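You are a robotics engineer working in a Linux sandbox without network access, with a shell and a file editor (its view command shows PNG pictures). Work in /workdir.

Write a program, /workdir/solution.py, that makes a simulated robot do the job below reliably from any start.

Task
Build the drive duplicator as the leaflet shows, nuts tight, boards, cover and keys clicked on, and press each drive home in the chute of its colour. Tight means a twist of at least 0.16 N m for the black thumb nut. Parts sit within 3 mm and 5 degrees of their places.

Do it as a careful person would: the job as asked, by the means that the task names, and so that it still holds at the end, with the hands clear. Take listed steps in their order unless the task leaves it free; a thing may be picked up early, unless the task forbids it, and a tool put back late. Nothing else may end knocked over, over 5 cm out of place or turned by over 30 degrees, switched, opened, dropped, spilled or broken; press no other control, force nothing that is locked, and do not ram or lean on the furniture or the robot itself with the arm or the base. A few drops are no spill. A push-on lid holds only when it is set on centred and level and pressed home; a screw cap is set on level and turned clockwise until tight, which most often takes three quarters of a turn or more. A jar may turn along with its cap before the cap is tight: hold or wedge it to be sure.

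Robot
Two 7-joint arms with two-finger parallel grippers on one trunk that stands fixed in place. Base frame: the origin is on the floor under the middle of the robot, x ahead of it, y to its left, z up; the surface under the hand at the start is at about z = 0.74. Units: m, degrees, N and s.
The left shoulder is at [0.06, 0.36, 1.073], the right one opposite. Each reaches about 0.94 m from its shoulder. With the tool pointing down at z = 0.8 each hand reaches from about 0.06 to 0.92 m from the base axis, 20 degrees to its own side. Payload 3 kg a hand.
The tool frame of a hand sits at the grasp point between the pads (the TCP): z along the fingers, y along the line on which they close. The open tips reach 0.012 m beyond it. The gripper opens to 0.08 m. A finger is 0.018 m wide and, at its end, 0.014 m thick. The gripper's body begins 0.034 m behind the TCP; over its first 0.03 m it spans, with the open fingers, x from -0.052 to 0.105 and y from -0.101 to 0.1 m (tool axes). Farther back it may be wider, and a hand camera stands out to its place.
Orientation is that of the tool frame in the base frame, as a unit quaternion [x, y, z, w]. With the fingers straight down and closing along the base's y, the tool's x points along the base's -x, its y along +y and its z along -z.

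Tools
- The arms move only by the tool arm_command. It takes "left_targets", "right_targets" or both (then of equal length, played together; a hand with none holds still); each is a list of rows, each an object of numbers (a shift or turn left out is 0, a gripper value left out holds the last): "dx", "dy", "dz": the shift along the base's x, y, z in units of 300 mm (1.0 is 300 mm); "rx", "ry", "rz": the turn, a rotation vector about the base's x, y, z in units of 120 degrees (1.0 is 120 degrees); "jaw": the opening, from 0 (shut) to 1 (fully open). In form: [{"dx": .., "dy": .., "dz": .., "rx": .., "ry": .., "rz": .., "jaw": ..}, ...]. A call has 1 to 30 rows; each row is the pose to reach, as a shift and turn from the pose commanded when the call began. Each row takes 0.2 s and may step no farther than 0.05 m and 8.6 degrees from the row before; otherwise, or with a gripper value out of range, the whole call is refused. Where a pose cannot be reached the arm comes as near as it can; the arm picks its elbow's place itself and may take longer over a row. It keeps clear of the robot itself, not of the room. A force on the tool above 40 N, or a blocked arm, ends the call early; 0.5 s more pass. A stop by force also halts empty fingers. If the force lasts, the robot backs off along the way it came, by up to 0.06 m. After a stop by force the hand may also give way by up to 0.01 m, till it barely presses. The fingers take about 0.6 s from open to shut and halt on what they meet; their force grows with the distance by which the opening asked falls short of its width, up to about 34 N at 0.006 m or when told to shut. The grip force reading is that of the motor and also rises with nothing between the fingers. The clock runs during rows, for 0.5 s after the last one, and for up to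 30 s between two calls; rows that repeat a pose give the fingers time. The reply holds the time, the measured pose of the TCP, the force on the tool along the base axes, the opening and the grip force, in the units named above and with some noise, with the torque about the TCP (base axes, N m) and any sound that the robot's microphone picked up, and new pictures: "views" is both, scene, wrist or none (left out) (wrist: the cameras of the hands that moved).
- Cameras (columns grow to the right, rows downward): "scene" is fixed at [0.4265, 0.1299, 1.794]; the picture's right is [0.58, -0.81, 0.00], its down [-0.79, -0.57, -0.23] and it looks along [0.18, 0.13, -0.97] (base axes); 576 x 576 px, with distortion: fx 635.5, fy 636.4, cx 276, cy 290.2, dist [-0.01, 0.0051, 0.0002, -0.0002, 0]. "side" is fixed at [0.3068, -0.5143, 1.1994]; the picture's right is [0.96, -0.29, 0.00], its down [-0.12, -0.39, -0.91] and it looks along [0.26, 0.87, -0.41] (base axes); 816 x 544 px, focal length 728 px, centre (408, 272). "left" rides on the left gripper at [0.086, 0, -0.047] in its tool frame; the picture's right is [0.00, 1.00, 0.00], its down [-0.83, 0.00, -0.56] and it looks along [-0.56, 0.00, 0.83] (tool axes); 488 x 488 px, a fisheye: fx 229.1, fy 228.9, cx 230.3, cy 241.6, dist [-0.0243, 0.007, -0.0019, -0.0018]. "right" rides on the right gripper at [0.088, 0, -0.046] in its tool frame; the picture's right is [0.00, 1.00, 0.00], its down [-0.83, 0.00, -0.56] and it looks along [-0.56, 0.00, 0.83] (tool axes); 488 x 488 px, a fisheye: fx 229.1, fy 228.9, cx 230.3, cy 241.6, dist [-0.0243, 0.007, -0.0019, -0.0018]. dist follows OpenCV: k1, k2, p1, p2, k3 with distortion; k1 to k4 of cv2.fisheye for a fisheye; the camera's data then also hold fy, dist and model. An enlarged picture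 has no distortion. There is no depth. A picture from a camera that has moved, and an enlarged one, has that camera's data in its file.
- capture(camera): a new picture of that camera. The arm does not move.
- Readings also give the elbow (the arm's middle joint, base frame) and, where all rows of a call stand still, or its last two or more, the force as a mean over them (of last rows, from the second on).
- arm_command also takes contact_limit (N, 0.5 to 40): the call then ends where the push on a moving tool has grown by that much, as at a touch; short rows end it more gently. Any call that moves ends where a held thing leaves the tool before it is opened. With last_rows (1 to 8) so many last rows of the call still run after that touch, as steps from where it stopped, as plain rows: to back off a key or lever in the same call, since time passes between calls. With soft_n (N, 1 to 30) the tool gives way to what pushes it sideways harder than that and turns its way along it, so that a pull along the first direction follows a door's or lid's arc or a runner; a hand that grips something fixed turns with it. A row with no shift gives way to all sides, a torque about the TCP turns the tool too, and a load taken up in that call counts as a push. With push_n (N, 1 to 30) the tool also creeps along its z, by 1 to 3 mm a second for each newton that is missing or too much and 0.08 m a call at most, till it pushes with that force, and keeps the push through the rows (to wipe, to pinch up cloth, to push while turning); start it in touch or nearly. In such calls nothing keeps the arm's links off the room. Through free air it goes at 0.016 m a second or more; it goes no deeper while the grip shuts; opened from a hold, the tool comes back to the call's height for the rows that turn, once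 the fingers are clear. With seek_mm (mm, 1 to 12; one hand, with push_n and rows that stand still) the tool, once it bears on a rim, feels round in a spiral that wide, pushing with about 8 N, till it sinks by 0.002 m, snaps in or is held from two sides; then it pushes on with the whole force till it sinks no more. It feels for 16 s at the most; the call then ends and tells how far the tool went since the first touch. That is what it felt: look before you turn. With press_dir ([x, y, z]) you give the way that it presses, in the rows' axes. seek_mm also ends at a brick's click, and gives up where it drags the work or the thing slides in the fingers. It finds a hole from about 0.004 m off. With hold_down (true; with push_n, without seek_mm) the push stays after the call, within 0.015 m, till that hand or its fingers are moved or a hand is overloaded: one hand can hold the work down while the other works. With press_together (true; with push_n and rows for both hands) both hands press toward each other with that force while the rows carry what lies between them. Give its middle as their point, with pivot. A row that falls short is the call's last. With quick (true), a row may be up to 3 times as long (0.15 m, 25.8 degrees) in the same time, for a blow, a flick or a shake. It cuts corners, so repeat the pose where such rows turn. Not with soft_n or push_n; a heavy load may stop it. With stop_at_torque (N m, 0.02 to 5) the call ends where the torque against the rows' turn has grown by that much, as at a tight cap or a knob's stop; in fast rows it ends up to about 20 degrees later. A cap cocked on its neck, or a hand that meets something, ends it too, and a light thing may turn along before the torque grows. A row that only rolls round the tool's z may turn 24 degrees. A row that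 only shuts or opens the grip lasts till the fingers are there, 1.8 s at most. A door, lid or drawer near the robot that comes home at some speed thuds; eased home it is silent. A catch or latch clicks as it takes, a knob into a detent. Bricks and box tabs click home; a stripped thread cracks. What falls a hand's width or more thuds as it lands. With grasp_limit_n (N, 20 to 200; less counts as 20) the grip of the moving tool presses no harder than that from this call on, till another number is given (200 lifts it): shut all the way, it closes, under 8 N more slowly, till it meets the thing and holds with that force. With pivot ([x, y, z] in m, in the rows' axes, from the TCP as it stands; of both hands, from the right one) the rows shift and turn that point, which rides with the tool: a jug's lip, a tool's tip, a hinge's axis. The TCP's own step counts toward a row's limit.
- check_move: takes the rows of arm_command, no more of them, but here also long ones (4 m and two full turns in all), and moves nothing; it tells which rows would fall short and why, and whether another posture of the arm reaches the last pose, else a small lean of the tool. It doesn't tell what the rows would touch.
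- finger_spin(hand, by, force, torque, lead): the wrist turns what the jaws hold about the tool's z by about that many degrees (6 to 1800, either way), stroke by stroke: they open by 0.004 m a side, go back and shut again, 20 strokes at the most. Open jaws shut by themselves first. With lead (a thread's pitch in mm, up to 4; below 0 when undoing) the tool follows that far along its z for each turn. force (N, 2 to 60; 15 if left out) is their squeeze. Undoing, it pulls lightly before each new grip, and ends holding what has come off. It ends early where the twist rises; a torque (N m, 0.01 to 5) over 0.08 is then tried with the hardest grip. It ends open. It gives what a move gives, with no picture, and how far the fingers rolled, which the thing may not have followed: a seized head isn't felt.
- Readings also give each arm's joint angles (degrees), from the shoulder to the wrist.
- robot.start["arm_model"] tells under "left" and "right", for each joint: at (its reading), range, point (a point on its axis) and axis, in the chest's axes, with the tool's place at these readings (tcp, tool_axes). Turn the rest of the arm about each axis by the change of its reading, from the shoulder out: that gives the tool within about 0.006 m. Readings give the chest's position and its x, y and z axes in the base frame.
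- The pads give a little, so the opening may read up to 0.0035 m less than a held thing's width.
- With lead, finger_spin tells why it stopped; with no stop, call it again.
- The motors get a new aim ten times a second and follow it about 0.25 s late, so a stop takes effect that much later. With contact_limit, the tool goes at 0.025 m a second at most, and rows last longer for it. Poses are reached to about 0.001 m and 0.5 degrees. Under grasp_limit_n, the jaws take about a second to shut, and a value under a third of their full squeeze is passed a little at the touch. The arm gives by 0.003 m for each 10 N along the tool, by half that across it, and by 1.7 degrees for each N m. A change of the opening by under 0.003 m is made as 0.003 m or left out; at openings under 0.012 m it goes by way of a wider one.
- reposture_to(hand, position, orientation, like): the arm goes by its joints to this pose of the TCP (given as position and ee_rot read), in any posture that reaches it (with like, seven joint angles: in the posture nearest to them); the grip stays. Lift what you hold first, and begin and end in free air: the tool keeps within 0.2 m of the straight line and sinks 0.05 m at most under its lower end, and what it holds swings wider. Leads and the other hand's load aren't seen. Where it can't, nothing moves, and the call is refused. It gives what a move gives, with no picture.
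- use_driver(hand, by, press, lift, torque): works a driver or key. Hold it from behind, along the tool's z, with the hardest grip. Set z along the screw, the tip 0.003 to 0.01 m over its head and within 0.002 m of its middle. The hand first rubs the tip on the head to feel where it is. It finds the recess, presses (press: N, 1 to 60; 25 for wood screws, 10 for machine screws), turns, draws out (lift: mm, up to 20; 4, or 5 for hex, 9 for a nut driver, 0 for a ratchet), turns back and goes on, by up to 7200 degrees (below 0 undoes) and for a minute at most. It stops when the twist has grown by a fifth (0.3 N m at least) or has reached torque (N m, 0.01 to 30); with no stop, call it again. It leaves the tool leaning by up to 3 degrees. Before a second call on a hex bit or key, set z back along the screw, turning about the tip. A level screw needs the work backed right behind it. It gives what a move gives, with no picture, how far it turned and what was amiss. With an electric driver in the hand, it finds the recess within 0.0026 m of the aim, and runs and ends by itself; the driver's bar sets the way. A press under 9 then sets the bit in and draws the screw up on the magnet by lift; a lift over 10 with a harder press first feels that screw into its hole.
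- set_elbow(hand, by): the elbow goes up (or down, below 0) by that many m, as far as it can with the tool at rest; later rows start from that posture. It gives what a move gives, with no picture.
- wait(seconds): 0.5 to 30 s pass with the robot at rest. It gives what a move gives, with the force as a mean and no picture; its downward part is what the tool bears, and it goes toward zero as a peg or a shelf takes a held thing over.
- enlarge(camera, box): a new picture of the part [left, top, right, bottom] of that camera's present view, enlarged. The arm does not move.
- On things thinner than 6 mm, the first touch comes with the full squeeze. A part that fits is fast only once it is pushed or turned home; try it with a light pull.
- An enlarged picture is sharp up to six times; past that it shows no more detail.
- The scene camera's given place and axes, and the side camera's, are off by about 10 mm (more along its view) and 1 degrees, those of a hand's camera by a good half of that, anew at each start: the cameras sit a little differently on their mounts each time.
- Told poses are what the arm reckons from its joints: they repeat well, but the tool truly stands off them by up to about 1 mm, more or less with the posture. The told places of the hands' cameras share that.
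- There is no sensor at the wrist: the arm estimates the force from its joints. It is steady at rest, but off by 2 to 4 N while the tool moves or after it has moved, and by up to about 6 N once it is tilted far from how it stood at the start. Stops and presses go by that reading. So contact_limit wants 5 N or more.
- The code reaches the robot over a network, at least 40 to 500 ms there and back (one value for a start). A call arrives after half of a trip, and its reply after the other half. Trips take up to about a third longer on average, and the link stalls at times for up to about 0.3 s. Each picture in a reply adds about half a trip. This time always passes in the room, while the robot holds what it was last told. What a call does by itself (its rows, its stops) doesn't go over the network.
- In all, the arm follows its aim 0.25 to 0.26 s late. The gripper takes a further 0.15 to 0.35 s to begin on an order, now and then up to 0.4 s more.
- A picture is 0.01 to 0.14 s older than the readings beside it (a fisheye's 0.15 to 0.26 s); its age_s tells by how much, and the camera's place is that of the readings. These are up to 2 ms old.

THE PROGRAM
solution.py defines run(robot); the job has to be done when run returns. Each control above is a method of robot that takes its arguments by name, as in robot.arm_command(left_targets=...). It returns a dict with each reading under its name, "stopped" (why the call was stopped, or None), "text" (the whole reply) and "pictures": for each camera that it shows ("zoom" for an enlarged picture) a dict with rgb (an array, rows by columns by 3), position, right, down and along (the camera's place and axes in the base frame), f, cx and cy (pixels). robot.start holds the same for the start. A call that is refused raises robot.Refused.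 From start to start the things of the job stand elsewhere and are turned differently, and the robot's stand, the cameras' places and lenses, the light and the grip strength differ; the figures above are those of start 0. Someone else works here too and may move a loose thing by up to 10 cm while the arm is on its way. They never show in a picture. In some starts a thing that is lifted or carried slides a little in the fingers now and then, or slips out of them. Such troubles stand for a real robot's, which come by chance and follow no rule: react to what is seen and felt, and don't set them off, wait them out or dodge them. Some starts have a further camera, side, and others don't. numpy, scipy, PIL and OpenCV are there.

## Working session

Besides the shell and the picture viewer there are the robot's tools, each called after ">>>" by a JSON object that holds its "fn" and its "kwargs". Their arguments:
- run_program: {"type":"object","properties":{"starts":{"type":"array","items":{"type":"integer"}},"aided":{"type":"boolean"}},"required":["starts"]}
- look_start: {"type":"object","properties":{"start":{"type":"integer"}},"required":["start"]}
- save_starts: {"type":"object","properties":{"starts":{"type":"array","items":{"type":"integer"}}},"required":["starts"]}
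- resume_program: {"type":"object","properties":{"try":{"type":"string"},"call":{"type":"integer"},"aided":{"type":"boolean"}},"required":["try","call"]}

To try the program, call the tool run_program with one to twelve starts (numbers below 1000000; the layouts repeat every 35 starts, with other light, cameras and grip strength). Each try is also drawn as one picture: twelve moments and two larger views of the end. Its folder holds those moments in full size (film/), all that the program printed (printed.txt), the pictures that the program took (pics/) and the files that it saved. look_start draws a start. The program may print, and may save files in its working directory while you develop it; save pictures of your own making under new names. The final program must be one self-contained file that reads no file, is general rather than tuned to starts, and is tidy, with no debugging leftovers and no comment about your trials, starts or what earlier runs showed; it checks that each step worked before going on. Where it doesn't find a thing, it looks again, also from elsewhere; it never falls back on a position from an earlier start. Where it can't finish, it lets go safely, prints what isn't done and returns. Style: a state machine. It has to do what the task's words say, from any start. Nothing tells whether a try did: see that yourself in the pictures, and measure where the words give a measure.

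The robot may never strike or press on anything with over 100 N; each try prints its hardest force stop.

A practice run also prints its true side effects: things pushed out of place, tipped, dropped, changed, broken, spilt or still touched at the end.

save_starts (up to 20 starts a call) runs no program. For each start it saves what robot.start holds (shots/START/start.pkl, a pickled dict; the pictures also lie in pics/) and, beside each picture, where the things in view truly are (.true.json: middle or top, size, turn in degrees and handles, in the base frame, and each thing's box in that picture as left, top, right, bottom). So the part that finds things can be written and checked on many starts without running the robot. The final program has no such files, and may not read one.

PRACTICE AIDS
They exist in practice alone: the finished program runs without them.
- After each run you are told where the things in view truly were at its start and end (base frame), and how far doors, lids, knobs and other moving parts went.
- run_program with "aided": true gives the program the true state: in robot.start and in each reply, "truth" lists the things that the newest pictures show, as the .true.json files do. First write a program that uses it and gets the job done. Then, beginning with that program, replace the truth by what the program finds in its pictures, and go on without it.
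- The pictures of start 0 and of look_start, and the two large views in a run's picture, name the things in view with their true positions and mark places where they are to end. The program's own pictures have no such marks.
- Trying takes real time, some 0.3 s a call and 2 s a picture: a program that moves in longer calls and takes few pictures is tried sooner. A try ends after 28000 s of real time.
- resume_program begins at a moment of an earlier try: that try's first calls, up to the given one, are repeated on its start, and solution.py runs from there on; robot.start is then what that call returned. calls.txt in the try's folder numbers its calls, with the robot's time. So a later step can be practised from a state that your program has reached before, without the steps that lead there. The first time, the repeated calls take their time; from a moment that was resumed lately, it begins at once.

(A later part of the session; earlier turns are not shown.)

```bash
cd /workdir && cat src/c_parts.py src/g_hand.py
```

```text
# ---------------------------------------------------------------- the parts of the kit (mm, from the middle of the foot)

ROWS = {"A": 49, "B": 5}
LETTERS = {"A": ([(-4.7, -4.4), (-1.25, 4.7)], [(1.25, 4.7), (4.7, -4.4)], [(-1.7, -2.5), (1.7, -2.5)]),
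           "B": ([(-4.45, -4.6), (-4.45, 4.6)], [(-3.8, 5.25), (1.2, 5.25), (3.4, 4.4), (4.1, 2.5)],
                 [(-3.8, -5.25), (1.3, -5.25), (3.6, -4.5), (4.7, -2.4)])}
STUDS = ((-88, 27), (88, 27))
STEMS = (2, 26, 50)
PLATE = 10
PANEL = -47


def base_shape():
    s = Shape(3.0)
    s.solids += [Solid(rectangle(-103, 103, -74, 74), 3, 7.5), Solid(rectangle(-101, 101, -72, 72), 2, PLATE)]
    s.rim(rectangle(-104, 104, -75, 75), PLATE, trim=4, radius=3.7, weight=0.5)
    s.rim(rectangle(-104, 104, -75, 75), 2, face=-1, trim=4, radius=3.7, weight=0.2)
    s.pitch = 0.8
    for row, strokes in LETTERS.items():
        for stroke in strokes:
            for (x0, y0), (x1, y1) in zip(stroke, stroke[1:]):
                s.edge((x0, y0 + ROWS[row], PLATE), (x1, y1 + ROWS[row], PLATE), UP, UP, weight=2)
    for x, y in [(x, y) for y in ROWS.values() for x in (-66, -35, 28, 66)] + [(-48, -47), (36, -55)]:
        s.cylinder(x, y, 3, PLATE, 13, top=0.3, foot=1)
        s.cylinder(x, y, 2, 13, 15, sides=0)
    for x, y in STUDS:
        s.cylinder(x, y, 2.95, PLATE, 37.5, top=0, foot=1)
        s.ring(x, y, 2.95, 38.7, radius=1.5)
    return s.done()


def board_shape(length, width, top):
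    s = Shape()
    s.box(-length, length, -width, width, top - 1.6, top, sides=0)
    s.box(0.2 - length, length - 0.2, 0.1 - width, width - 0.1, 0, top - 1.6, top=0, foot=0.5, corner=1.5)
    return s


def connector_shape():
    s = board_shape(45, 13, 7.6)
    s.box(-42, 1.2, 7.45, 11.6, 7.6, 14.3, foot=0.5)
    return s.done()


def switch_shape():
    s = board_shape(60, 16, 7.8)
    s.box(-52, -16, -4.9, 4.9, 7.8, 14, foot=0.5)
    for x in STEMS:
        s.box(x - 6, x + 6, -6, 6, 7.8, 11.3, sides=0)
        s.box(x - 2.3, x + 2.3, -2.3, 2.3, 11.3, 21.9, foot=0.5)
    return s.done()


def chute_shape():
    s = Shape(1.5)
    for side in (-1, 1):
        s.solids += [Solid(rectangle(-55.2, 55.2, *sorted(side * np.array([14.5, 17.5]))), 0, 51.8),
                     Solid(rectangle(*sorted(side * np.array([52.2, 55.2])), -17.5, 17.5), 0, 51.8)]
        s.box(*sorted(side * np.array([54, 98])), -12, 12, 0, 5.8, foot=0.5)
        s.ring(side * 66, 0, 3.25, 5.8, wall=-1)
    outline = rectangle(-55.2, 55.2, -17.5, 17.5)
    s.rim(outline, 51.8)
    s.rim(outline, 0, face=-1, weight=0.5)
    s.uprights(outline, 0, 51.8)
    s.rim(rectangle(-51.3, 51.3, -13.55, 13.55), 49.7, wall=-1)
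    return s.done()


def clamp_shape():
    s = Shape(0.7)
    s.box(-10, 10, -32, 32, 5.3, 15, foot=1, corner=2.2)
    s.box(-9.6, 9.6, -9.3, 9.3, 0, 5.3, top=0, foot=0.5)
    s.ring(0, 0, 3.35, 15, wall=-1)
    return s.done()


def nut_shape():
    s = Shape(0.6)
    s.cylinder(0, 0, 11.7, 0, 10.5, top=0, sides=0.5, foot=0.5)
    s.cylinder(0, 0, 11, 10.5, 11.5, sides=0)
    s.ring(0, 0, 3.35, 11.5, wall=-1)
    return s.done()


def display_shape():
    s = Shape(0.7)
    s.box(-20.85, 20.85, -8.95, 8.95, 6.2, 17, foot=1)
    s.solids.append(Solid(rectangle(-15, 15, -2, 2), 0, 6.2))
    s.rim(rectangle(-18.1, 18.1, -6.55, 6.55), 17)
    return s.done()


def cover_shape():
    s = Shape()
    s.box(-63.5, 63.5, -19.5, 19.5, 0, 16.1, foot=0.5, corner=2.2)
    s.rim(rectangle(-56, -12, -10, 10), 16.1, wall=-1)
    for x in STEMS:
        s.rim(rectangle(x - 3.6, x + 3.6, -3.6, 3.6), 16.1, wall=-1)
    return s.done()


def key_shape():
    s = Shape(0.5)
    s.cylinder(0, 0, 7.5, 0, 9.7, top=0, foot=1)
    s.solids.append(Solid(circle(0, 0, 6.5, 12), 9.7, 10.9))
    s.ring(0, 0, 7.5, 10.9, radius=1.2)
    return s.done()


def drive_shape():
    s = Shape(1.5)
    s.solids += [Solid(rectangle(-50.8, 50.8, -11, 13), 0, 144), Solid(rectangle(-46, 46, -13, 0), 0, 141),
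                 Solid(rectangle(-44, 44, -10, 10), 144, 147)]
    s.rim(rectangle(-40.2, 40.2, -9.3, 9.3), 147)
    s.edge((-45, -11, 144.2), (45, -11, 144.2), UP, (0, -1, 0), weight=0.3)
    for x in (-50.8, 50.8):
        out = (np.sign(x), 0, 0)
        s.edge((x, 13, 1), (x, 13, 143), out, (0, 1, 0), weight=0.3)
        s.edge((x, -10.5, 1), (x, -10.5, 141), out, out, weight=0.15)
        s.edge((x, -9, 143.8), (x, 12, 143.8), UP, out, weight=0.5)
        s.edge((x, -9, 0), (x, 12, 0), -UP, out, weight=1.5)
        for hole in (circle(6.7, z, 1.6, 8) for z in (28.5, 70.1, 130.1)):
            for p, q in zip(hole, np.roll(hole, -1, 0)):
                s.edge((x, *p), (x, *q), out, out, weight=2.5)
    return s.done()


class Grip:
    """A way to hold a part: the tool's pose T in the part's frame and the width between the pads.

    The tips are at (x, y, z) in mm. They close along the part's y, or along its x for a yaw of 90. Where reach or room
    is short, the hand meets the part askew, at the pose `first`. The part then lines up with the pads more or less."""

    def __init__(self, x, y, z, yaw, pitch, width, cost, roll, skew):
        R, slant = tool_down(yaw, pitch), math.radians(math.hypot(roll, skew))
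        self.T = pose(np.array([x, y, z + 8 * abs(math.sin(math.radians(pitch)))]) * MM - 12 * MM * R[:, 2], R)
        self.first = pose(apply(self.T, 4 * MM * UP), rot_z(skew) @ R @ rot_x(roll)) @ place(z=-4)
        self.width, self.askew = width * MM, slant > 0
        self.widest = (width + 18 * math.sin(slant)) / math.cos(slant) * MM
        self.opening = min(OPEN, self.widest + 10 * MM)
        tips = [(u * 9 * MM, v * (self.opening / 2 + 13 * MM), 12 * MM) for u in (-1, 1) for v in (-1, 1)]
        self.first[2, 3] += max(0.0, 0.5 * MM - apply(self.first, tips)[:, 2].min())
        self.cost = cost + (pitch / 25) ** 2 + (6 + abs(roll) + abs(skew) / 4) * self.askew


def grips(spots, yaw, width, cost=0.0, pitches=(0, -12, 12, -18, -24, 24, -36), both_ways=True, slants=((0, 0),)):
    return [Grip(x, y, z, yaw + flip, pitch, width, cost + extra, *slant) for x, y, z, extra in spots
            for flip in ((0, 180) if both_ways else (0,)) for pitch in pitches for slant in slants]


def askew(spots, yaw, width, rolls, skews=(), pitches=(0, -12, 12, -24, 24, -36), both_ways=False):
    rolls, skews = ([0] + [sign * angle for angle in angles for sign in (-1, 1)] for angles in (rolls, skews))
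    return grips(spots, yaw, width, 0, pitches, both_ways, [(roll, skew) for roll in rolls for skew in skews][1:])


class Paint:
    """A patch of one colour on top of a part. Colours are tones less those of the base."""

    def __init__(self, colour, x, y, z):
        light = np.exp(np.linalg.solve(TONES, colour))
        self.colours = np.log(light + GLARES[:, None]) @ TONES.T
        self.leeway = (0.4, 0.1, 0.09) + np.abs(self.colours) * (0, 0.2, 0.25)
        spans = [np.linspace(*span, 5) if np.ndim(span) else [span] for span in (x, y, z)]
        self.points = np.stack(np.meshgrid(*spans), -1).reshape(-1, 3) * MM

    def agreement(self, tones):
        """How well these tones agree with the paint under more or less glare, from 0 to 1."""
        misses = np.sum(((tones[:, None] - self.colours) / self.leeway) ** 2, -1)
        return np.mean(np.max(np.exp(-0.5 * misses - 0.7 * GLARES), 1))


GLARES = np.array([0, 0.12, 0.3, 0.6])
GREY, WHITE, BLACK = (-0.05, 0, 0), (0.2, 0.02, 0.03), (-1.15, -0.03, 0)
GREEN, TEAL, ORANGE = (-0.65, -0.42, 0), (-0.55, -0.5, -0.16), (-0.4, 0.31, 0.47)
RED, YELLOW, SCREEN = (-0.67, 0.58, 0.3), (-0.17, 0.1, 0.55), (-0.17, -0.05, 0.09)


class Kind:
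    """A kind of part. top is the height of its clearest rims; turns lists the turns that leave it the same.

    A part that clicks on has presses: ways to set the fingertips on its middle."""

    def __init__(self, name, shape, top, paints, turns=(0,), holds=(), presses=()):
        self.name, self.shape, self.top, self.paints = name, shape, top * MM, paints
        self.turns, self.grips, self.presses, self.round = turns, holds, presses, len(turns) > 2


def presses(x, y, z, yaws, opening=0):
    return [grip for yaw in yaws for grip in grips([(x, y, z, 0)], yaw, opening, pitches=(0, -10, 10, -20, 20))]


HALF, ROUND = (0, 180), tuple(range(0, 360, 15))
CHUTE_GRIPS = (grips([(x, 0, 36, abs(x) / 15) for x in (0, -25, 25)], 0, 35, both_ways=False)
               + grips([(x, y, 38, abs(x) / 15) for x in (0, -25, 25) for y in (-15.5, 15.5)], 0, 4, 0.5,
                       both_ways=False)
               + grips([(x, 0, 36, 0) for x in (-53.2, 53.2)], 90, 4, 2.0, (0, -8, 8, -16, 16), False)
               + grips([(x, 0, 39, 0) for x in (-53.2, 53.2)], 90, 4, 2.0, (-24, 24, -30, 30), False)
               + askew([(0, 0, 36, 0)], 0, 35, (8, 16, 24)))
KEY_GRIPS = grips([(0, 0, 2, 0)], 0, 15, both_ways=False) + askew([(0, 0, 2, 0)], 0, 15, [8])
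DRIVE_GRIPS = (grips([(0, 0, 126, 0), (-25, 0, 124, 5), (25, 0, 124, 5)], 0, 26, pitches=range(-60, 61, 10))
               + askew([(0, 0, 126, 0)], 0, 26, (5, 10, 15, 20, 25), (), range(-45, 46, 15), True))

BASE = Kind("base", base_shape(), 7, [Paint(GREY, (-90, 90), (-68, -62), PLATE)])
CONNECTOR = Kind("connector board", connector_shape(), 7.6,
                 [Paint(GREEN, (5, 40), (-11, -8), 7.6), Paint(GREEN, (-40, 40), (-6, 0), 7.6),
                  Paint(BLACK, (-38, -3), (9, 10), 14.3)],
                 holds=grips([(x, 0, 1.5, abs(x) / 10) for x in (0, -18, 18)], 0, 26)
                 + grips([(-20, 9.5, 8.6, 0)], 90, 44, 4.0)
                 + askew([(-8, 9.5, 8.6, 0)], 0, 4.2, [8], [20], both_ways=True), presses=presses(0, -3, 7.6, [90]))
CHUTE, KEY, DRIVE = chute_shape(), key_shape(), drive_shape()
TEAL_CHUTE, ORANGE_CHUTE = (
    Kind(name + " chute", CHUTE, 51, [Paint(colour, (-50, 50), y, 51.3) for y in (-15.6, 15.6)], HALF, CHUTE_GRIPS)
    for name, colour in (("teal", TEAL), ("orange", ORANGE)))
CLAMP = Kind("clamp bar", clamp_shape(), 15, [Paint(GREY, (-6, 6), y, 15) for y in ((-28, -8), (8, 28))], HALF,
             grips([(0, 0, 6.5, 0)], 90, 20, 1.0, both_ways=False) + grips([(0, 0, 6.5, 0)], 0, 64, both_ways=False)
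             + askew([(0, 0, 6.5, 0)], 90, 20, [8], [20]))
NUT = Kind("thumb nut", nut_shape(), 11.5, [Paint(BLACK, (-7, 7), (-7, 7), 11.5)], ROUND,
           grips([(0, 0, 2, 0)], 0, 23.5, pitches=(0, -8, 8, -16, 16, -24, 24, -30, -36, -42), both_ways=False)
           + askew([(0, 0, 2, 0)], 0, 23.5, [8]))
SWITCH = Kind("switch board", switch_shape(), 7.2,
              [Paint(GREEN, (-55, 55), y, 7.8) for y in (-12, 12)] + [Paint(BLACK, (-48, -20), (-3, 3), 14)],
              holds=grips([(26, 0, 14.8, 0)], 90, 52.6, 2.0) + grips([(14, 0, 14.8, 0)], 90, 28.6, 2.0)
              + grips([(x, 0, 1.5, abs(x) / 8) for x in (0, -25, 25, -50, 50)], 0, 32)
              + askew([(2, 0, 13, 0)], 0, 4.6, (8, 16), (20, 40), both_ways=True),
              presses=presses(-24, 0, 14, [0]))
DISPLAY = Kind("display", display_shape(), 17, [Paint(SCREEN, (-14, 14), (-4, 4), 17)], HALF,
               grips([(0, 0, 7.5, 0)], 0, 18, both_ways=False) + grips([(0, 0, 7.5, 0)], 90, 41.7, both_ways=False)
               + askew([(0, 0, 7.5, 0)], 0, 18, [8], (20, 35)) + askew([(0, 0, 7.5, 0)], 90, 41.7, (), (12, 24)),
               presses(0, 0, 17, [0, 90]))
COVER = Kind("cover", cover_shape(), 16.1, [Paint(BLACK, (-58, 58), y, 16.1) for y in (-15, 15)],
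             holds=grips([(x, 0, 4, abs(x) / 20) for x in (0, -25, 25)], 0, 39)
             + grips([(x, 0, 2, 0) for x in (-62.5, 62.5)], 0, 39, 3.0, (-36, -30, -24, -18, 18, 24, 30, 36))
             + askew([(0, 0, 4, 0), (-40, 0, 4, 2), (40, 0, 4, 2)], 0, 39, [8], [20], both_ways=True),
             presses=presses(0, 0, 16.1, [0], 12))
WHITE_KEY, RED_KEY, YELLOW_KEY = (
    Kind(name + " key", KEY, 10, [Paint(colour, (-4, 4), (-4, 4), 10.9)], ROUND, KEY_GRIPS, presses(0, 0, 10.9, [0]))
    for name, colour in (("white", WHITE), ("red", RED), ("yellow", YELLOW)))
TEAL_DRIVE, ORANGE_DRIVE = (
    Kind(name + " drive", DRIVE, 146, [Paint(colour, x, (-6, 6), 147) for x in ((-35, -5), (5, 35))],
         holds=DRIVE_GRIPS, presses=presses(0, 0, 147, [0, 45, 90, 135]))
    for name, colour in (("teal", TEAL), ("orange", ORANGE)))


class Seat:
    """A place in the duplicator. The part first meets it `entry` mm above it, and slides in freely to `rest` mm."""

    def __init__(self, kind, label, x, y, z, entry, rest):
        self.kind, self.name, self.T = kind, (label + " " + kind.name).strip(), place(x, y, z)
        self.entry, self.rest = entry * MM, rest * MM


LEAFLET = [
    [Seat(CONNECTOR, side, 0, y, PLATE, 5, 1) for side, y in zip(("rear", "front"), ROWS.values())],
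    [Seat(TEAL_CHUTE, "", 0, ROWS["A"], PLATE, 15, 0), Seat(ORANGE_CHUTE, "", 0, ROWS["B"], PLATE, 15, 0)],
    [Seat(CLAMP, side, x, y, PLATE + 0.6, 28.5, 0) for side, (x, y) in zip(HANDS, STUDS)],
    [Seat(NUT, side, x, y, PLATE + 15.6, 13.5, 6.4) for side, (x, y) in zip(HANDS, STUDS)],
    [Seat(SWITCH, "", 0, PANEL, PLATE, 5, 1)],
    [Seat(DISPLAY, "", -34, PANEL, PLATE + 7.8, 6.5, 1.5)],
    [Seat(COVER, "", 0, PANEL, PLATE, 25, 1.5)],
    [Seat(kind, "", x, PANEL, PLATE + 16.5, 6, 1.5) for kind, x in zip((WHITE_KEY, RED_KEY, YELLOW_KEY), STEMS)],
    [Seat(kind, "", 0, y, PLATE + 8.5, 44, 3) for kind, y in zip((TEAL_DRIVE, ORANGE_DRIVE), ROWS.values())],
]
# ---------------------------------------------------------------- one hand with its camera

def finger_shape():
    """One finger, standing on its side: x away from the other finger, y along the tool's z."""
    s = Shape()
    s.solids.append(Solid([(0, -45), (27, -45), (14, 12), (0, 12)], -10.5, 10.5))
    return s.done()


def palm_shape():
    s = Shape()
    s.solids.append(Solid(rectangle(-20, 20, -102, 102), -110, -34))
    return s.done()


def pads_shape():
    """The edges of the black pads that the camera sees when the fingers are open."""
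    s, front = Shape(0.7), (1, 0, 0)
    s.solids = PALM.solids
    for side in (-1, 1):
        s.edge((8.8, side * 49, -3.5), (8.8, side * 49, 8), front, front)
        s.edge((8.8, side * 41, 9.3), (8.8, side * 48, 9.3), front, front)
        s.edge((7.5, side * 48.8, -5), (-7, side * 48.8, -5), -UP, -UP)
        s.edge((-8.8, side * 41, -5.25), (-8.8, side * 47.5, -5.25), -UP, -UP)
    return s.done()


GIVE = 0.4 * MM
FINGER, PALM = finger_shape(), palm_shape()
PADS = pads_shape()
FINGER_AXES = np.array([[0.0, 0, 1], [1, 0, 0], [0, 1, 0]])


class Trouble(Exception):
    """A step did not go as it should."""


class Hand:
    def __init__(self, robot, name, readings):
        self.robot, self.name, self.readings = robot, name, readings
        self.arm = Arm(name, robot.start)
        self.lens = View(robot.start["pictures"][name])
        self.mount = inv(self.pose) @ self.lens.told
        self.fix, self.grey = np.eye(4), PLATE_TONES
        self.aim, self.jaw = self.pose, OPEN
        self.thing, self.grip, self.hold, self.clicks = None, None, None, 0

    def read(self, what):
        return np.array(self.readings[self.name + "_" + what], float)

    @property
    def pose(self):
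        return pose(self.read("position"), Rotation.from_quat(self.read("ee_rot")).as_matrix())

    @property
    def posture(self):
        return self.read("joint angles")

    @property
    def width(self):
        return float(self.read("grip_width"))

    @property
    def load(self):
        return (self.thing.kind.shape, self.hold) if self.thing else None

    def call(self, control, **arguments):
        try:
            reply = getattr(self.robot, control)(**arguments)
        except self.robot.Refused as refusal:
            raise Trouble(f"{control} was refused: {refusal}")
        self.readings.update(reply)
        self.clicks += len(re.findall(r"heard:.*(snap|click)", reply["text"]))
        return reply

    def move(self, *goals, step=30 * MM, turn=7.0, rest=0, **options):
        """Goes straight through these poses; a number among them is an opening. Gives why it stopped short, or None."""
        path = [(self.aim, self.jaw)]
        for goal in goals:
            start, jaw = path[-1]
            if np.ndim(goal):
                length = np.linalg.norm(goal[:3, 3] - start[:3, 3])
                n = math.ceil(max(length / step, angle_between(start, goal) / turn, 0.1))
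                path += [(blend(start, goal, (i + 1) / n), jaw) for i in range(n)]
            else:
                path.append((start, float(np.clip(goal, 0, OPEN))))
        path = path[1:] + path[-1:] * rest
        for first in range(0, len(path), 30):
            rows = []
            for T, self.jaw in path[first:first + 30]:
                numbers = np.r_[(T[:3, 3] - self.aim[:3, 3]) / 0.3, np.degrees(rotvec(T @ inv(self.aim))) / 120,
                                self.jaw / OPEN]
                rows.append(dict(zip(("dx", "dy", "dz", "rx", "ry", "rz", "jaw"), numbers.tolist())))
            stopped = self.call("arm_command", **{self.name + "_targets": rows}, **options)["stopped"]
            self.aim = self.pose if stopped or "push_n" in options else T
            if stopped:
                return stopped
        return None

    def lift(self, by, **options):
        return self.move(shifted(self.aim, by * UP), **options)

    def push(self, force):
        """Presses down harder and harder, until a click or this force, and eases off again.

        The arm gives outward under the load, so its aim is led inward as it goes down."""
        start, idle, depth = self.aim, self.read("ft_force")[2], 0.0
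        down = 0.28 * unit((self.arm.shoulder - start[:3, 3]) * [1, 1, 0]) - UP
        while not self.clicks and depth < 35 * MM:
            missing = force - (self.read("ft_force")[2] - np.clip(idle, -3, 3))
            depth += np.clip(missing, 1, 12) * GIVE
            if self.move(shifted(start, depth * down), step=2 * MM, rest=2) or missing < 1:
                break
        self.move(pose(self.pose[:3, 3], start[:3, :3]), step=4 * MM, rest=1)

    def feel(self):
        """Bears lightly on the part, feels round for the way in, and eases off again."""
        self.move(rest=2, push_n=10, press_dir=[0, 0, -1], seek_mm=4)
        self.aim = shifted(self.pose, -10 * GIVE * UP)
        self.lift(10 * GIVE, rest=1)

    def swing(self, q):
        """Goes by the joints to the posture q. Gives why it stopped short, or None."""
        T = self.arm.chain(q)[2][0]
        stopped = self.call("reposture_to", hand=self.name, position=T[:3, 3].tolist(), like=list(map(float, q)),
                            orientation=Rotation.from_matrix(T[:3, :3]).as_quat().tolist())["stopped"]
        self.aim = self.pose
        return stopped

    def settle(self):
        self.call("wait", seconds=0.5)

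    def view(self, picture):
        view = View(picture)
        view.T, view.tool, view.grey = view.told @ self.fix, view.told @ inv(self.mount), self.grey
        view.screens = [(PALM, view.tool, MM)] + [
            (FINGER, view.tool @ place(yaw=yaw) @ pose((0, self.width / 2, 0), FINGER_AXES), 0.7 * MM) for yaw in HALF]
        self.aim = view.tool
        return view

    def capture(self):
        return self.view(self.call("capture", camera=self.name)["pictures"][self.name])

    def enlarge(self, middle, half):
        half = int(np.clip(half, 41, 170))
        x, y = np.clip(middle, half, self.lens.size - half).astype(int).tolist()
        return self.view(self.call("enlarge", camera=self.name, box=[x - half, y - half, x + half, y + half])
                         ["pictures"]["zoom"])

    def look(self, points, margin=6 * MM, widest=200):
        """Enlarged pictures that together show these points, none over widest pixels of the camera's own."""
        self.lens.T = self.pose @ self.mount @ self.fix
        uv = self.lens.project(points)
        edge = margin * self.lens.f[0] / np.linalg.norm(points - self.lens.T[:3, 3], axis=1).min()
        span = np.ptp(uv, axis=0) + 1
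        tile = ((uv - uv.min(0)) / span * np.ceil(span / widest)).astype(int) @ [1, 100]
        return [self.enlarge((part.min(0) + part.max(0)) / 2, np.ptp(part, axis=0).max() / 2 + edge)
                for part in (uv[tile == number] for number in np.unique(tile)) if len(part) > len(uv) / 30]
```

```bash
cd /workdir && cat src/i_cell.py src/f_plan.py
```

```text
# ---------------------------------------------------------------- the table, and the hands' ways over it

TALLEST = 0.16
PARKS = {"left": (0.25, 0.38, 1.22), "right": (0.25, -0.48, 1.18)}
STATIONS = {"left": ((0.45, 0.36), (0.62, 0.2), (0.78, 0.38)), "right": ((0.45, -0.05), (0.76, 0.1), (0.74, -0.16))}
CORNERS = np.array([(0.22, -0.4), (1.05, 0.7)])
SEATS = [seat for step in LEAFLET for seat in step]
HOVER = 55 * MM
NEAR_EDGE = 0.335
RELAY_COST, ASIDE_COST, MOST_RELAYS = 7, 25, 3
RACK = Solid(rectangle(-63, 63, -26, 26), -4, 27)


class Station:
    """Pictures taken from one place above the table: enlarged ones, and whole ones from a little way apart."""

    def __init__(self, hand, steps):
        hand.settle()
        self.hand, self.wholes = hand, [hand.capture()]
        below = self.wholes[0].project(self.wholes[0].T[:3, 3] - UP)
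        self.zooms = [hand.enlarge(below + (x, y), 57) for x in (-100, 0, 100) for y in (-100, 0, 100)]
        start = hand.aim
        for step in steps:
            hand.move(shifted(start, step))
            hand.settle()
            self.wholes.append(hand.capture())


class Cell:
    """What is known of the table. Until it has been surveyed, the hands stay high and away from the wall."""

    def __init__(self, robot):
        readings = dict(robot.start)
        self.hands = [Hand(robot, name, readings) for name in HANDS]
        self.base, self.things, self.mishaps = None, [], []
        self.clutter, self.wall, self.surveyed = NO_POINTS, 0.545, False

    def seated(self):
        return [thing for thing in self.things if thing.seat]

    def assembly(self, without=None):
        """The base with all that is seated on it, as one shape. Edges that are faint or can shift don't count."""
        shape, faint = Shape(), [CLAMP, NUT] + [CONNECTOR] * any(thing.kind.shape is CHUTE for thing in self.seated())
        shape.add(BASE.shape, np.eye(4))
        for thing in self.seated():
            if thing is not without:
                shape.add(thing.kind.shape, inv(self.base.T) @ thing.T, 0.4 * (thing.kind not in faint))
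        return shape.done()

    def move_base(self, T):
        for thing in self.seated():
            thing.T = T @ inv(self.base.T) @ thing.T
        self.base.T = T

    def obstacles(self, without=None):
        if not self.surveyed:
            return Obstacles(NO_POINTS, TABLE + TALLEST, self.wall)
        skins = [apply(thing.T, thing.kind.shape.skin) for thing in self.things + [self.base] if thing is not without]
        return Obstacles(np.vstack(skins + [self.clutter]), TABLE, self.wall)

    def screens(self, thing):
        """The things near this one, which may hide some of it."""
        return [(other.kind.shape, other.T, 0.5 * MM) for other in self.things
                if other is not thing and np.linalg.norm(other.T[:3, 3] - thing.T[:3, 3]) < 0.2]

    # ---- ways

    def travel(self, hand, q):
        """Takes a hand to the posture q, with the other one out of its way."""
        for other in self.hands:
            if other is not hand:
                self.park(other)
        self.follow(hand, q)

    def park(self, hand):
        spot = pose(PARKS[hand.name], DOWN)
        if np.linalg.norm(hand.pose[:3, 3] - spot[:3, 3]) > 0.03:
            self.follow(hand, hand.arm.solve(spot)[0][0])

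    def follow(self, hand, q):
        postures, _ = route(hand.arm, hand.posture, q, self.obstacles(hand.thing), hand.width, hand.load)
        for posture in postures:
            stopped = hand.swing(posture)
            if stopped:
                raise Trouble(f"the {hand.name} arm stopped on its way: {stopped}")

    def viewpoints(self, hand, target, distance, pitch, tilt):
        """Postures, the easiest first, in which the camera is that far from target and tilt degrees off its upright."""
        yaws = np.arange(-180, 180, 20)
        poses = [pose(target + distance * rot_z(yaw) @ rot_y(-tilt) @ UP - R @ hand.mount[:3, 3], R)
                 for yaw, R in ((yaw, tool_down(yaw, pitch)) for yaw in yaws)]
        postures, ends = hand.arm.solve(poses)
        obstacles = self.obstacles(hand.thing)
        cost = np.abs(postures[:, 4]) - np.minimum(ends, 40)
        return [postures[i] for i in np.argsort(cost) if ends[i] > 12 and abs(postures[i, 4]) < 70
                and way_room(hand.arm, [postures[i]] * 2, obstacles, OPEN, None) > 15 * MM]

    # ---- looking over the table

    def overview(self, spots, steps=()):
        """Stations above these spots (hand, place), as far as they can be reached."""
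        stations = []
        for hand, spot in spots:
            postures = self.viewpoints(hand, np.r_[spot, TABLE], 0.4, -20, 0)
            if postures:
                self.travel(hand, postures[0])
                if hand.width < 0.9 * OPEN and not hand.thing:
                    hand.move(OPEN)
                stations.append(Station(hand, [np.multiply(step, (1, hand.arm.side, 1)) for step in steps]))
        return stations

    def all_spots(self):
        return [(hand, spot) for hand in self.hands for spot in STATIONS[hand.name]]

    def orbit(self, hand):
        """Sets of pictures of the base from all round it."""
        sets, target = [], apply(self.base.T, BASE.shape.middle)
        rounds = [sorted(self.viewpoints(hand, target, 0.31, pitch, tilt), key=lambda q: q[6])
                  for pitch, tilt in ((-20, 0), (5, 25))]
        postures = [found[i] for found in rounds if found for i in {0, len(found) // 2, len(found) - 1}]
        for q in sorted(postures, key=lambda q: q[6]):
            self.travel(hand, q)
            hand.settle()
            sets.append(hand.look(apply(self.base.T, BASE.shape.corners), 15 * MM, 150))
        return sets

    def tune(self, hand, stations):
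        """Learns the mount and the colours of a hand's camera from the base, and corrects its pictures."""
        sets, own = self.orbit(hand), [station for station in stations if station.hand is hand]
        fix, T, support = calibrate(sets, [station.wholes[0] for station in own], self.base.T)
        if support < 0.5:
            raise Trouble(f"the {hand.name} camera did not make out the base")
        hand.fix, self.base.T = fix, T
        for view in sum(sets + [station.wholes + station.zooms for station in own], []):
            view.T = view.told @ fix
        plate = [colours(view, BASE, BASE.paints[0], T) for view in sum(sets, [])]
        hand.grey = hand.grey + np.median(np.vstack([tones for tones in plate if tones is not None] or [[0, 0, 0]]), 0)
        for station in own:
            for view in station.zooms:
                view.grey = hand.grey

    def missing(self):
        kinds = [seat.kind for seat in SEATS]
        for thing in self.things:
            kinds.remove(thing.kind)
        return kinds

    def gather(self, stations):
        """Seeks the kinds that are missing in these stations' pictures."""
        sets, wanted, sightings = [station.zooms for station in stations], self.missing(), []
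        for shape in dict.fromkeys(kind.shape for kind in wanted):
            sightings += search(sets, [kind for kind in dict.fromkeys(wanted) if kind.shape is shape], *CORNERS)
        self.things += choose(sightings, wanted, self.things + [self.base])

    def survey(self):
        """Finds the base, the parts, the wall and whatever else stands on the table."""
        stations = self.overview(self.all_spots(), [(0, -0.045, 0), (-0.045, 0, 0)])
        bases = choose(search([station.zooms for station in stations], [BASE], *CORNERS, 1), [BASE])
        if not bases:
            raise Trouble("the base was not found")
        self.base, self.things = bases[0], []
        for hand in self.hands[::-1]:
            self.tune(hand, stations)
        self.gather(stations)
        clouds = [stereo(station.wholes, self.things + [self.base]) for station in stations]
        racks = [apply(thing.T, RACK.skin()) for thing in self.things if thing.kind.shape is DRIVE]
        self.clutter = np.vstack([columns(clouds, self.things + [self.base])] + racks)
        edge = left_edge([view for station in stations for view in station.wholes])
        self.wall, self.surveyed = edge + 0.028 if edge else self.wall, True

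    def confirm(self, stations):
        """Finds the base anew in these stations' pictures, and forgets the loose things that have left their places."""
        sets = [station.zooms for station in stations]

        def covered(thing):
            return any(np.linalg.norm((views[0].T - thing.T)[:2, 3]) < 0.22 for views in sets)

        if covered(self.base):
            whole = Kind(BASE.name, self.assembly(), 7, BASE.paints)
            poses = [self.base.T] + [T @ place(yaw=half) for views in sets for half in HALF for T, _ in
                                     candidates(views, BASE, TABLE, self.base.T[:2, 3] - 0.13, self.base.T[:2, 3] + 0.13, 1)]
            score, T = max((appraise(sets, whole, T) for T in poses if angle_between(T, self.base.T) < 100),
                           key=lambda found: found[0])
            if score > 0.3:
                self.move_base(T)
        held = [hand.thing for hand in self.hands]
        for thing in [thing for thing in self.things if not thing.seat and thing not in held and covered(thing)]:
            score, thing.T = appraise(sets, thing.kind, thing.T)
            if score < 0.35:
                self.things.remove(thing)

    def refresh(self, spot):
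        """Looks again round this spot, and over the whole table if something is missing."""
        spot = np.clip(spot, (0.42, -0.2), (0.8, self.wall - 0.2))
        hand = self.hands[0 if spot[1] > 0.1 else 1]
        for spots in ([(hand, spot), (hand, spot - (0.09, 0.06 * hand.arm.side))], self.all_spots()):
            stations = self.overview(spots)
            self.confirm(stations)
            self.gather(stations)
            if not self.missing():
                break

    # ---- choosing a grip

    def approaches(self, thing, T, rise, picking=False, grips=None, turns=None):
        """Each hand's ways to a thing, were it at the pose T."""
        obstacles = self.obstacles(thing)
        if picking:
            obstacles = Obstacles(np.vstack([obstacles.points, apply(T, thing.kind.shape.skin)]), TABLE, self.wall)
        places = [T @ place(yaw=turn) for turn in turns or thing.kind.turns]
        return [Approach(hand, grips or thing.kind.grips, places, obstacles, rise, picking, self.mishaps)
                for hand in self.hands]

    def free_places(self, thing):
        """For each of a few spots with room for this thing and the fingers, the poses in which it could lie there.

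        Low parts go where both hands reach. A drive goes near the robot, as far from all else as can be."""
        radius = np.linalg.norm(thing.kind.shape.corners[:, :2], axis=1).max()
        grid = np.stack(np.meshgrid(np.arange(NEAR_EDGE + radius, 0.78, 0.02), np.arange(-0.4, self.wall - 0.12, 0.02)),
                        -1).reshape(-1, 2)
        room = cKDTree(self.obstacles(thing).points[:, :2]).query(grid)[0] - radius
        near, enough = ((0.35, -0.1), 0.11) if thing.kind.shape is DRIVE else ((0.5, 0.12), 0.045)
        order = np.argsort(np.linalg.norm(grid - near, axis=1) - 8 * np.minimum(room, enough))
        spots = []
        for i in order[room[order] > 5 * MM]:
            if len(spots) < 6 and all(np.linalg.norm(grid[i] - spot) > 0.07 for spot in spots):
                spots.append(grid[i])
        yaws = {1: range(0, 360, 45), 2: range(0, 180, 30)}.get(len(thing.kind.turns), [0])
        return [[pose((*spot, TABLE), rot_z(yaw)) for yaw in yaws] for spot in spots]

    def relay(self, thing, picks, puts, bar):
        """The first of two moves, together cheaper than bar, that take a thing to its seat by way of a free spot."""
        best = None
        if not cheapest(thing, picks, picks, bar) or not cheapest(thing, puts, puts, bar):
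            return None
        for places in self.free_places(thing):
            for T in places:
                second = cheapest(thing, self.approaches(thing, T, HOVER, True), puts, bar - RELAY_COST)
                first = second and cheapest(thing, picks, self.approaches(thing, T, 20 * MM),
                                            bar - RELAY_COST - second.cost)
                if first:
                    best, bar = first, RELAY_COST + first.cost + second.cost
            if best:
                best.cost = bar
                break
        return best

    def seatings(self, thing, seat):
        """Each hand's ways to set a thing into a seat. A nut is turned with the hand upright, from a fixed start."""
        puts = self.approaches(thing, shifted(self.base.T @ seat.T, seat.rest * UP), seat.entry - seat.rest + 10 * MM,
                               turns=HALF if seat.kind is NUT else None)
        for put in puts:
            put.costs[[grip.askew and seat.kind.shape is not DRIVE for grip in put.grips]] = np.inf
            put.costs[1:] += np.inf if seat.kind is NUT else 0
        return puts

    def fitting(self, seats):
        """The best next move toward filling one of these seats: its cost, its plan, and the seat if it ends there."""
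        best, pairs = (np.inf, None, None), []
        for seat in seats:
            for thing in self.things:
                if thing.kind is seat.kind and not thing.seat:
                    pairs.append((thing, self.approaches(thing, thing.T, HOVER, True), self.seatings(thing, seat)))
                    plan = cheapest(*pairs[-1], best[0])
                    best = (plan.cost, plan, seat) if plan else best
        for thing, picks, puts in pairs:
            plan = best[0] > RELAY_COST + 2 and thing.relays < MOST_RELAYS and self.relay(thing, picks, puts, best[0])
            best = (plan.cost, plan, None) if plan else best
        return best

    def aside(self, thing):
        """The plan that takes a thing to a free spot, or None."""
        picks = self.approaches(thing, thing.T, HOVER, True)
        for places in self.free_places(thing):
            plan = cheapest(thing, picks, [Approach(hand, thing.kind.grips, places, self.obstacles(thing), 20 * MM,
                                                    False, []) for hand in self.hands])
            if plan:
                return plan
        return None

    def plan(self, seats):
        """The next move and the seat in which it ends, if any. Drives that block the way are set aside first."""
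        cost, plan, seat = self.fitting(seats)
        drives = [thing for thing in self.things
                  if thing.kind.shape is DRIVE and not thing.seat and thing.relays < MOST_RELAYS]
        if cost > ASIDE_COST and seats[0].kind.shape is not DRIVE:
            for blockers in [[drive] for drive in drives] + [drives] * (len(drives) > 1):
                trial = copy.copy(self)
                trial.things = [thing for thing in self.things if thing not in blockers]
                if trial.fitting(seats)[0] < cost - ASIDE_COST:
                    plans = [found for found in map(self.aside, blockers) if found]
                    if plans:
                        return min(plans, key=lambda found: found.cost), None
        return plan, seat
# ---------------------------------------------------------------- what stands where, and how the hand gets past it

HAND_BOXES = MM * np.array([[(-19, -102, -45), (19, 102, -34)], [(-24, -104, -110), (24, 104, -45)],
                            [(-53, -30, -110), (45, 30, -45)], [(45, -20, -95), (108, 20, -48)]])
HAND_CORNERS = np.array([(x, y, z) for box in HAND_BOXES for x in box[:, 0] for y in box[:, 1] for z in box[:, 2]])
FINGER_BONUS = 3 * MM
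LEAST_ROOM = 3.2 * MM
RELEASE = 3 * MM


def box_room(points, low, high):
    d = np.maximum(low - points, points - high)
    return np.linalg.norm(np.maximum(d, 0), axis=-1) + np.minimum(d.max(-1), 0)


def hand_room(points, opening):
    """How far the hand is from these points, given in the tool's frame. The fingers may come nearer than the rest."""
    x, y, z = points.T
    across = np.abs(y) - opening / 2
    thickness = 13.5 * MM + 0.2 * (12 * MM - z)
    d = np.stack([np.abs(x) - 9 * MM, np.maximum(-across, across - thickness),
                  np.maximum(z - 12 * MM, -36 * MM - z)])
    room = np.linalg.norm(np.maximum(d, 0), axis=0) + np.minimum(d.max(0), 0) + FINGER_BONUS
    return min([room.min()] + [box_room(points, *box).min() for box in HAND_BOXES])


class Thing:
    def __init__(self, kind, T):
        self.kind, self.T, self.seat, self.relays = kind, T, None, 0


class Obstacles:
    """Points that the arm keeps away from, together with the table and the wall on the left."""

    def __init__(self, points, table, wall):
        self.points, self.table, self.wall = points, table, wall
        self.tall = points[points[:, 2] > table + 0.06]

    def near(self, T, reach):
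        close = np.abs(self.points[:, :2] - T[:2, 3]).max(1) < reach
        return self.points[close & (self.points[:, 2] > T[2, 3] - reach + 0.1)]

    def hand(self, T, opening, load=None):
        """The room round the hand at the pose T, and round its load (a shape and its pose in the tool's frame)."""
        corners = apply(T, HAND_CORNERS)
        room = min(corners[:, 2].min() - self.table, self.wall - corners[:, 1].max() - 5 * MM)
        points = self.near(T, 0.17)
        if len(points):
            room = min(room, hand_room(apply(inv(T), points), opening))
        if load:
            shape, at = load[0], T @ load[1]
            corners = apply(at, shape.corners)
            room = min(room, corners[:, 2].min() - self.table, self.wall - corners[:, 1].max())
            points = self.near(at, 0.15)
            if len(points):
                room = min(room, box_room(apply(inv(at), points), shape.low, shape.high).min())
        return room

    def links(self, centres):
        room = np.minimum(centres[:, 2] - self.table, self.wall - centres[:, 1])
        if len(self.tall):
            room = np.minimum(room, cdist(centres, self.tall).min(1))
        return (room - LINK_RADII).min() - 10 * MM


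def pose_costs(arm, poses, rise):
    """What it costs in reach to go down by rise to each of these poses, and the postures at them."""
    q, low = arm.solve(poses)
    _, high = arm.solve([shifted(T, rise * UP) for T in poses], q)
    ends = np.minimum(low, high)
    return q, np.where(ends > 3, 4 * np.exp(-ends / 8) + (q[:, 4] / 90) ** 2, np.inf)


def room_cost(arm, q, obstacles, opening, rise):
    """What it costs in room to go straight down by rise to the posture q."""
    centres, T = arm.spheres(q)
    room = obstacles.links(centres[0])
    for up in (0, 0.15, 0.4, 0.7, 1):
        room = min(room, obstacles.hand(shifted(T[0], up * rise * UP), opening))
        if room < LEAST_ROOM:
            return np.inf
    return 3 * math.exp((LEAST_ROOM - room) / (2 * MM))


class Approach:
    """How one hand can come down, in each of these grips, on a part that has one of the poses in places.

    The room is worked out only as needed. Tool poses at which something went wrong before cost more."""

    def __init__(self, hand, grips, places, obstacles, rise, picking, mishaps):
        self.hand, self.grips, self.places = hand, grips, places
        self.obstacles, self.rise, self.picking, self.known = obstacles, rise, picking, {}
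        poses = np.array([at @ (grip.first if picking else grip.T) for grip in grips for at in places])
        q, costs = pose_costs(hand.arm, poses, rise)
        for T in mishaps:
            costs += 3 * (np.linalg.norm((poses - T)[:, :2] * (1, 1, 1, 25), axis=(1, 2)) < 0.5)
        self.postures, self.costs = q.reshape(len(grips), -1, 7), costs.reshape(len(grips), -1)

    def best(self, number):
        """The cost, the part's pose and the posture of the best way to come down in this grip."""
        if number not in self.known:
            grip, best = self.grips[number], (np.inf, None, None)
            opening = grip.opening if self.picking else grip.width + RELEASE
            for i in np.argsort(self.costs[number]):
                cost, q = self.costs[number, i], self.postures[number, i]
                if cost < best[0]:
                    cost += room_cost(self.hand.arm, q, self.obstacles, opening, self.rise)
                    best = min(best, (cost, self.places[i], q), key=lambda way: way[0])
            self.known[number] = best
        return self.known[number]


class Plan:
    """The cheapest grip in which a hand can both pick a thing up and put it down."""

    def __init__(self, thing, pick, put, bar=np.inf):
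        self.thing, self.hand, self.rise, self.cost = thing, pick.hand, put.rise, np.inf
        own = np.array([grip.cost for grip in pick.grips])
        bounds = own + pick.costs.min(1) + put.costs.min(1)
        for i in np.argsort(bounds):
            if bounds[i] < min(bar, self.cost) and pick.best(i)[0] < np.inf:
                cost = own[i] + pick.best(i)[0] + put.best(i)[0]
                if cost < self.cost:
                    self.cost, self.grip = cost, pick.grips[i]
                    (_, self.start, self.first), (_, self.goal, self.last) = pick.best(i), put.best(i)


def cheapest(thing, picks, puts, bar=np.inf):
    """The best of the hands' plans that costs less than bar, or None."""
    best = None
    for pick, put in zip(picks, puts):
        plan = Plan(thing, pick, put, bar)
        if plan.cost < bar:
            best, bar = plan, plan.cost
    return best


def way(arm, q0, q1):
    """Postures that take the tool from q0 to q1 along a straight line, turning about the upright."""
    share = np.linspace(0, 1, 13)[:, None]
    along = arm.chain(q0 + share * (q1 - q0))[2]
    yaw = np.unwrap([yaw_of(T[:3, :3] @ DOWN) for T in along], period=360)
    A, B = (pose(along[i, :3, 3], rot_z(-yaw[i]) @ along[i, :3, :3]) for i in (0, -1))
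    lean = math.degrees(math.acos(min(1.0, -max(A[2, 2], B[2, 2]))))
    n = math.ceil(max(np.linalg.norm(B[:3, 3] - A[:3, 3]) / 0.3, abs(yaw[-1] - yaw[0]) * lean / 3500,
                      np.abs(q1 - q0)[:6].max() / 70, 0.1))
    share = np.arange(1, n + 1) / n
    poses = [blend(A, B, s) for s in share]
    for T, s in zip(poses, share):
        T[:3, :3] = rot_z(yaw[0] + s * (yaw[-1] - yaw[0])) @ T[:3, :3]
    even = q0 + share[:, None] * (q1 - q0)
    q, ends = arm.solve(poses, even)
    good = (ends > 2) & (np.abs(q - even).max(1) < 50)
    good[-1] = False
    return np.where(good[:, None], q, even)


def way_room(arm, postures, obstacles, opening, load):
    steps = [np.linspace(a, b, 2 + int(np.abs(b - a).max() / 5)) for a, b in zip(postures, postures[1:])]
    return min(min(obstacles.links(centres), obstacles.hand(T, opening, load))
               for centres, T in zip(*arm.spheres(np.vstack(steps))))


def raised(arm, q, height):
    """The posture with the tool at least that high, drawn in toward the shoulder as far as need be."""
    T = arm.chain(q)[2][0]
    if T[2, 3] > height - 15 * MM:
        return q
    inward = unit((arm.shoulder - T[:3, 3]) * [1, 1, 0])
    above, ends = arm.solve([shifted(T, (height - T[2, 3]) * UP + d * inward) for d in np.arange(8) * 0.02], q)
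    return above[np.argmax(ends > 3)] if np.any(ends > 3) else q


def route(arm, q0, q1, obstacles, opening, load):
    """The postures by which the tool gets from q0 to q1 as low as is safe, and the room on that way."""
    wanted = min([25 * MM] + [0.7 * way_room(arm, [q, q], obstacles, opening, load) for q in (q0, q1)])
    best = None
    for height in (0, 0.09, 0.13, 0.17, 0.21, 0.26, 0.31, 0.36):
        first, last = (raised(arm, q, obstacles.table + height) for q in (q0, q1))
        postures = [q0] + [first] * (first is not q0) + list(way(arm, first, last)) + [q1] * (last is not q1)
        room = way_room(arm, postures, obstacles, opening, load)
        if best is None or room > best[1]:
            best = postures[1:], room
        if room >= wanted:
            break
    return best
```

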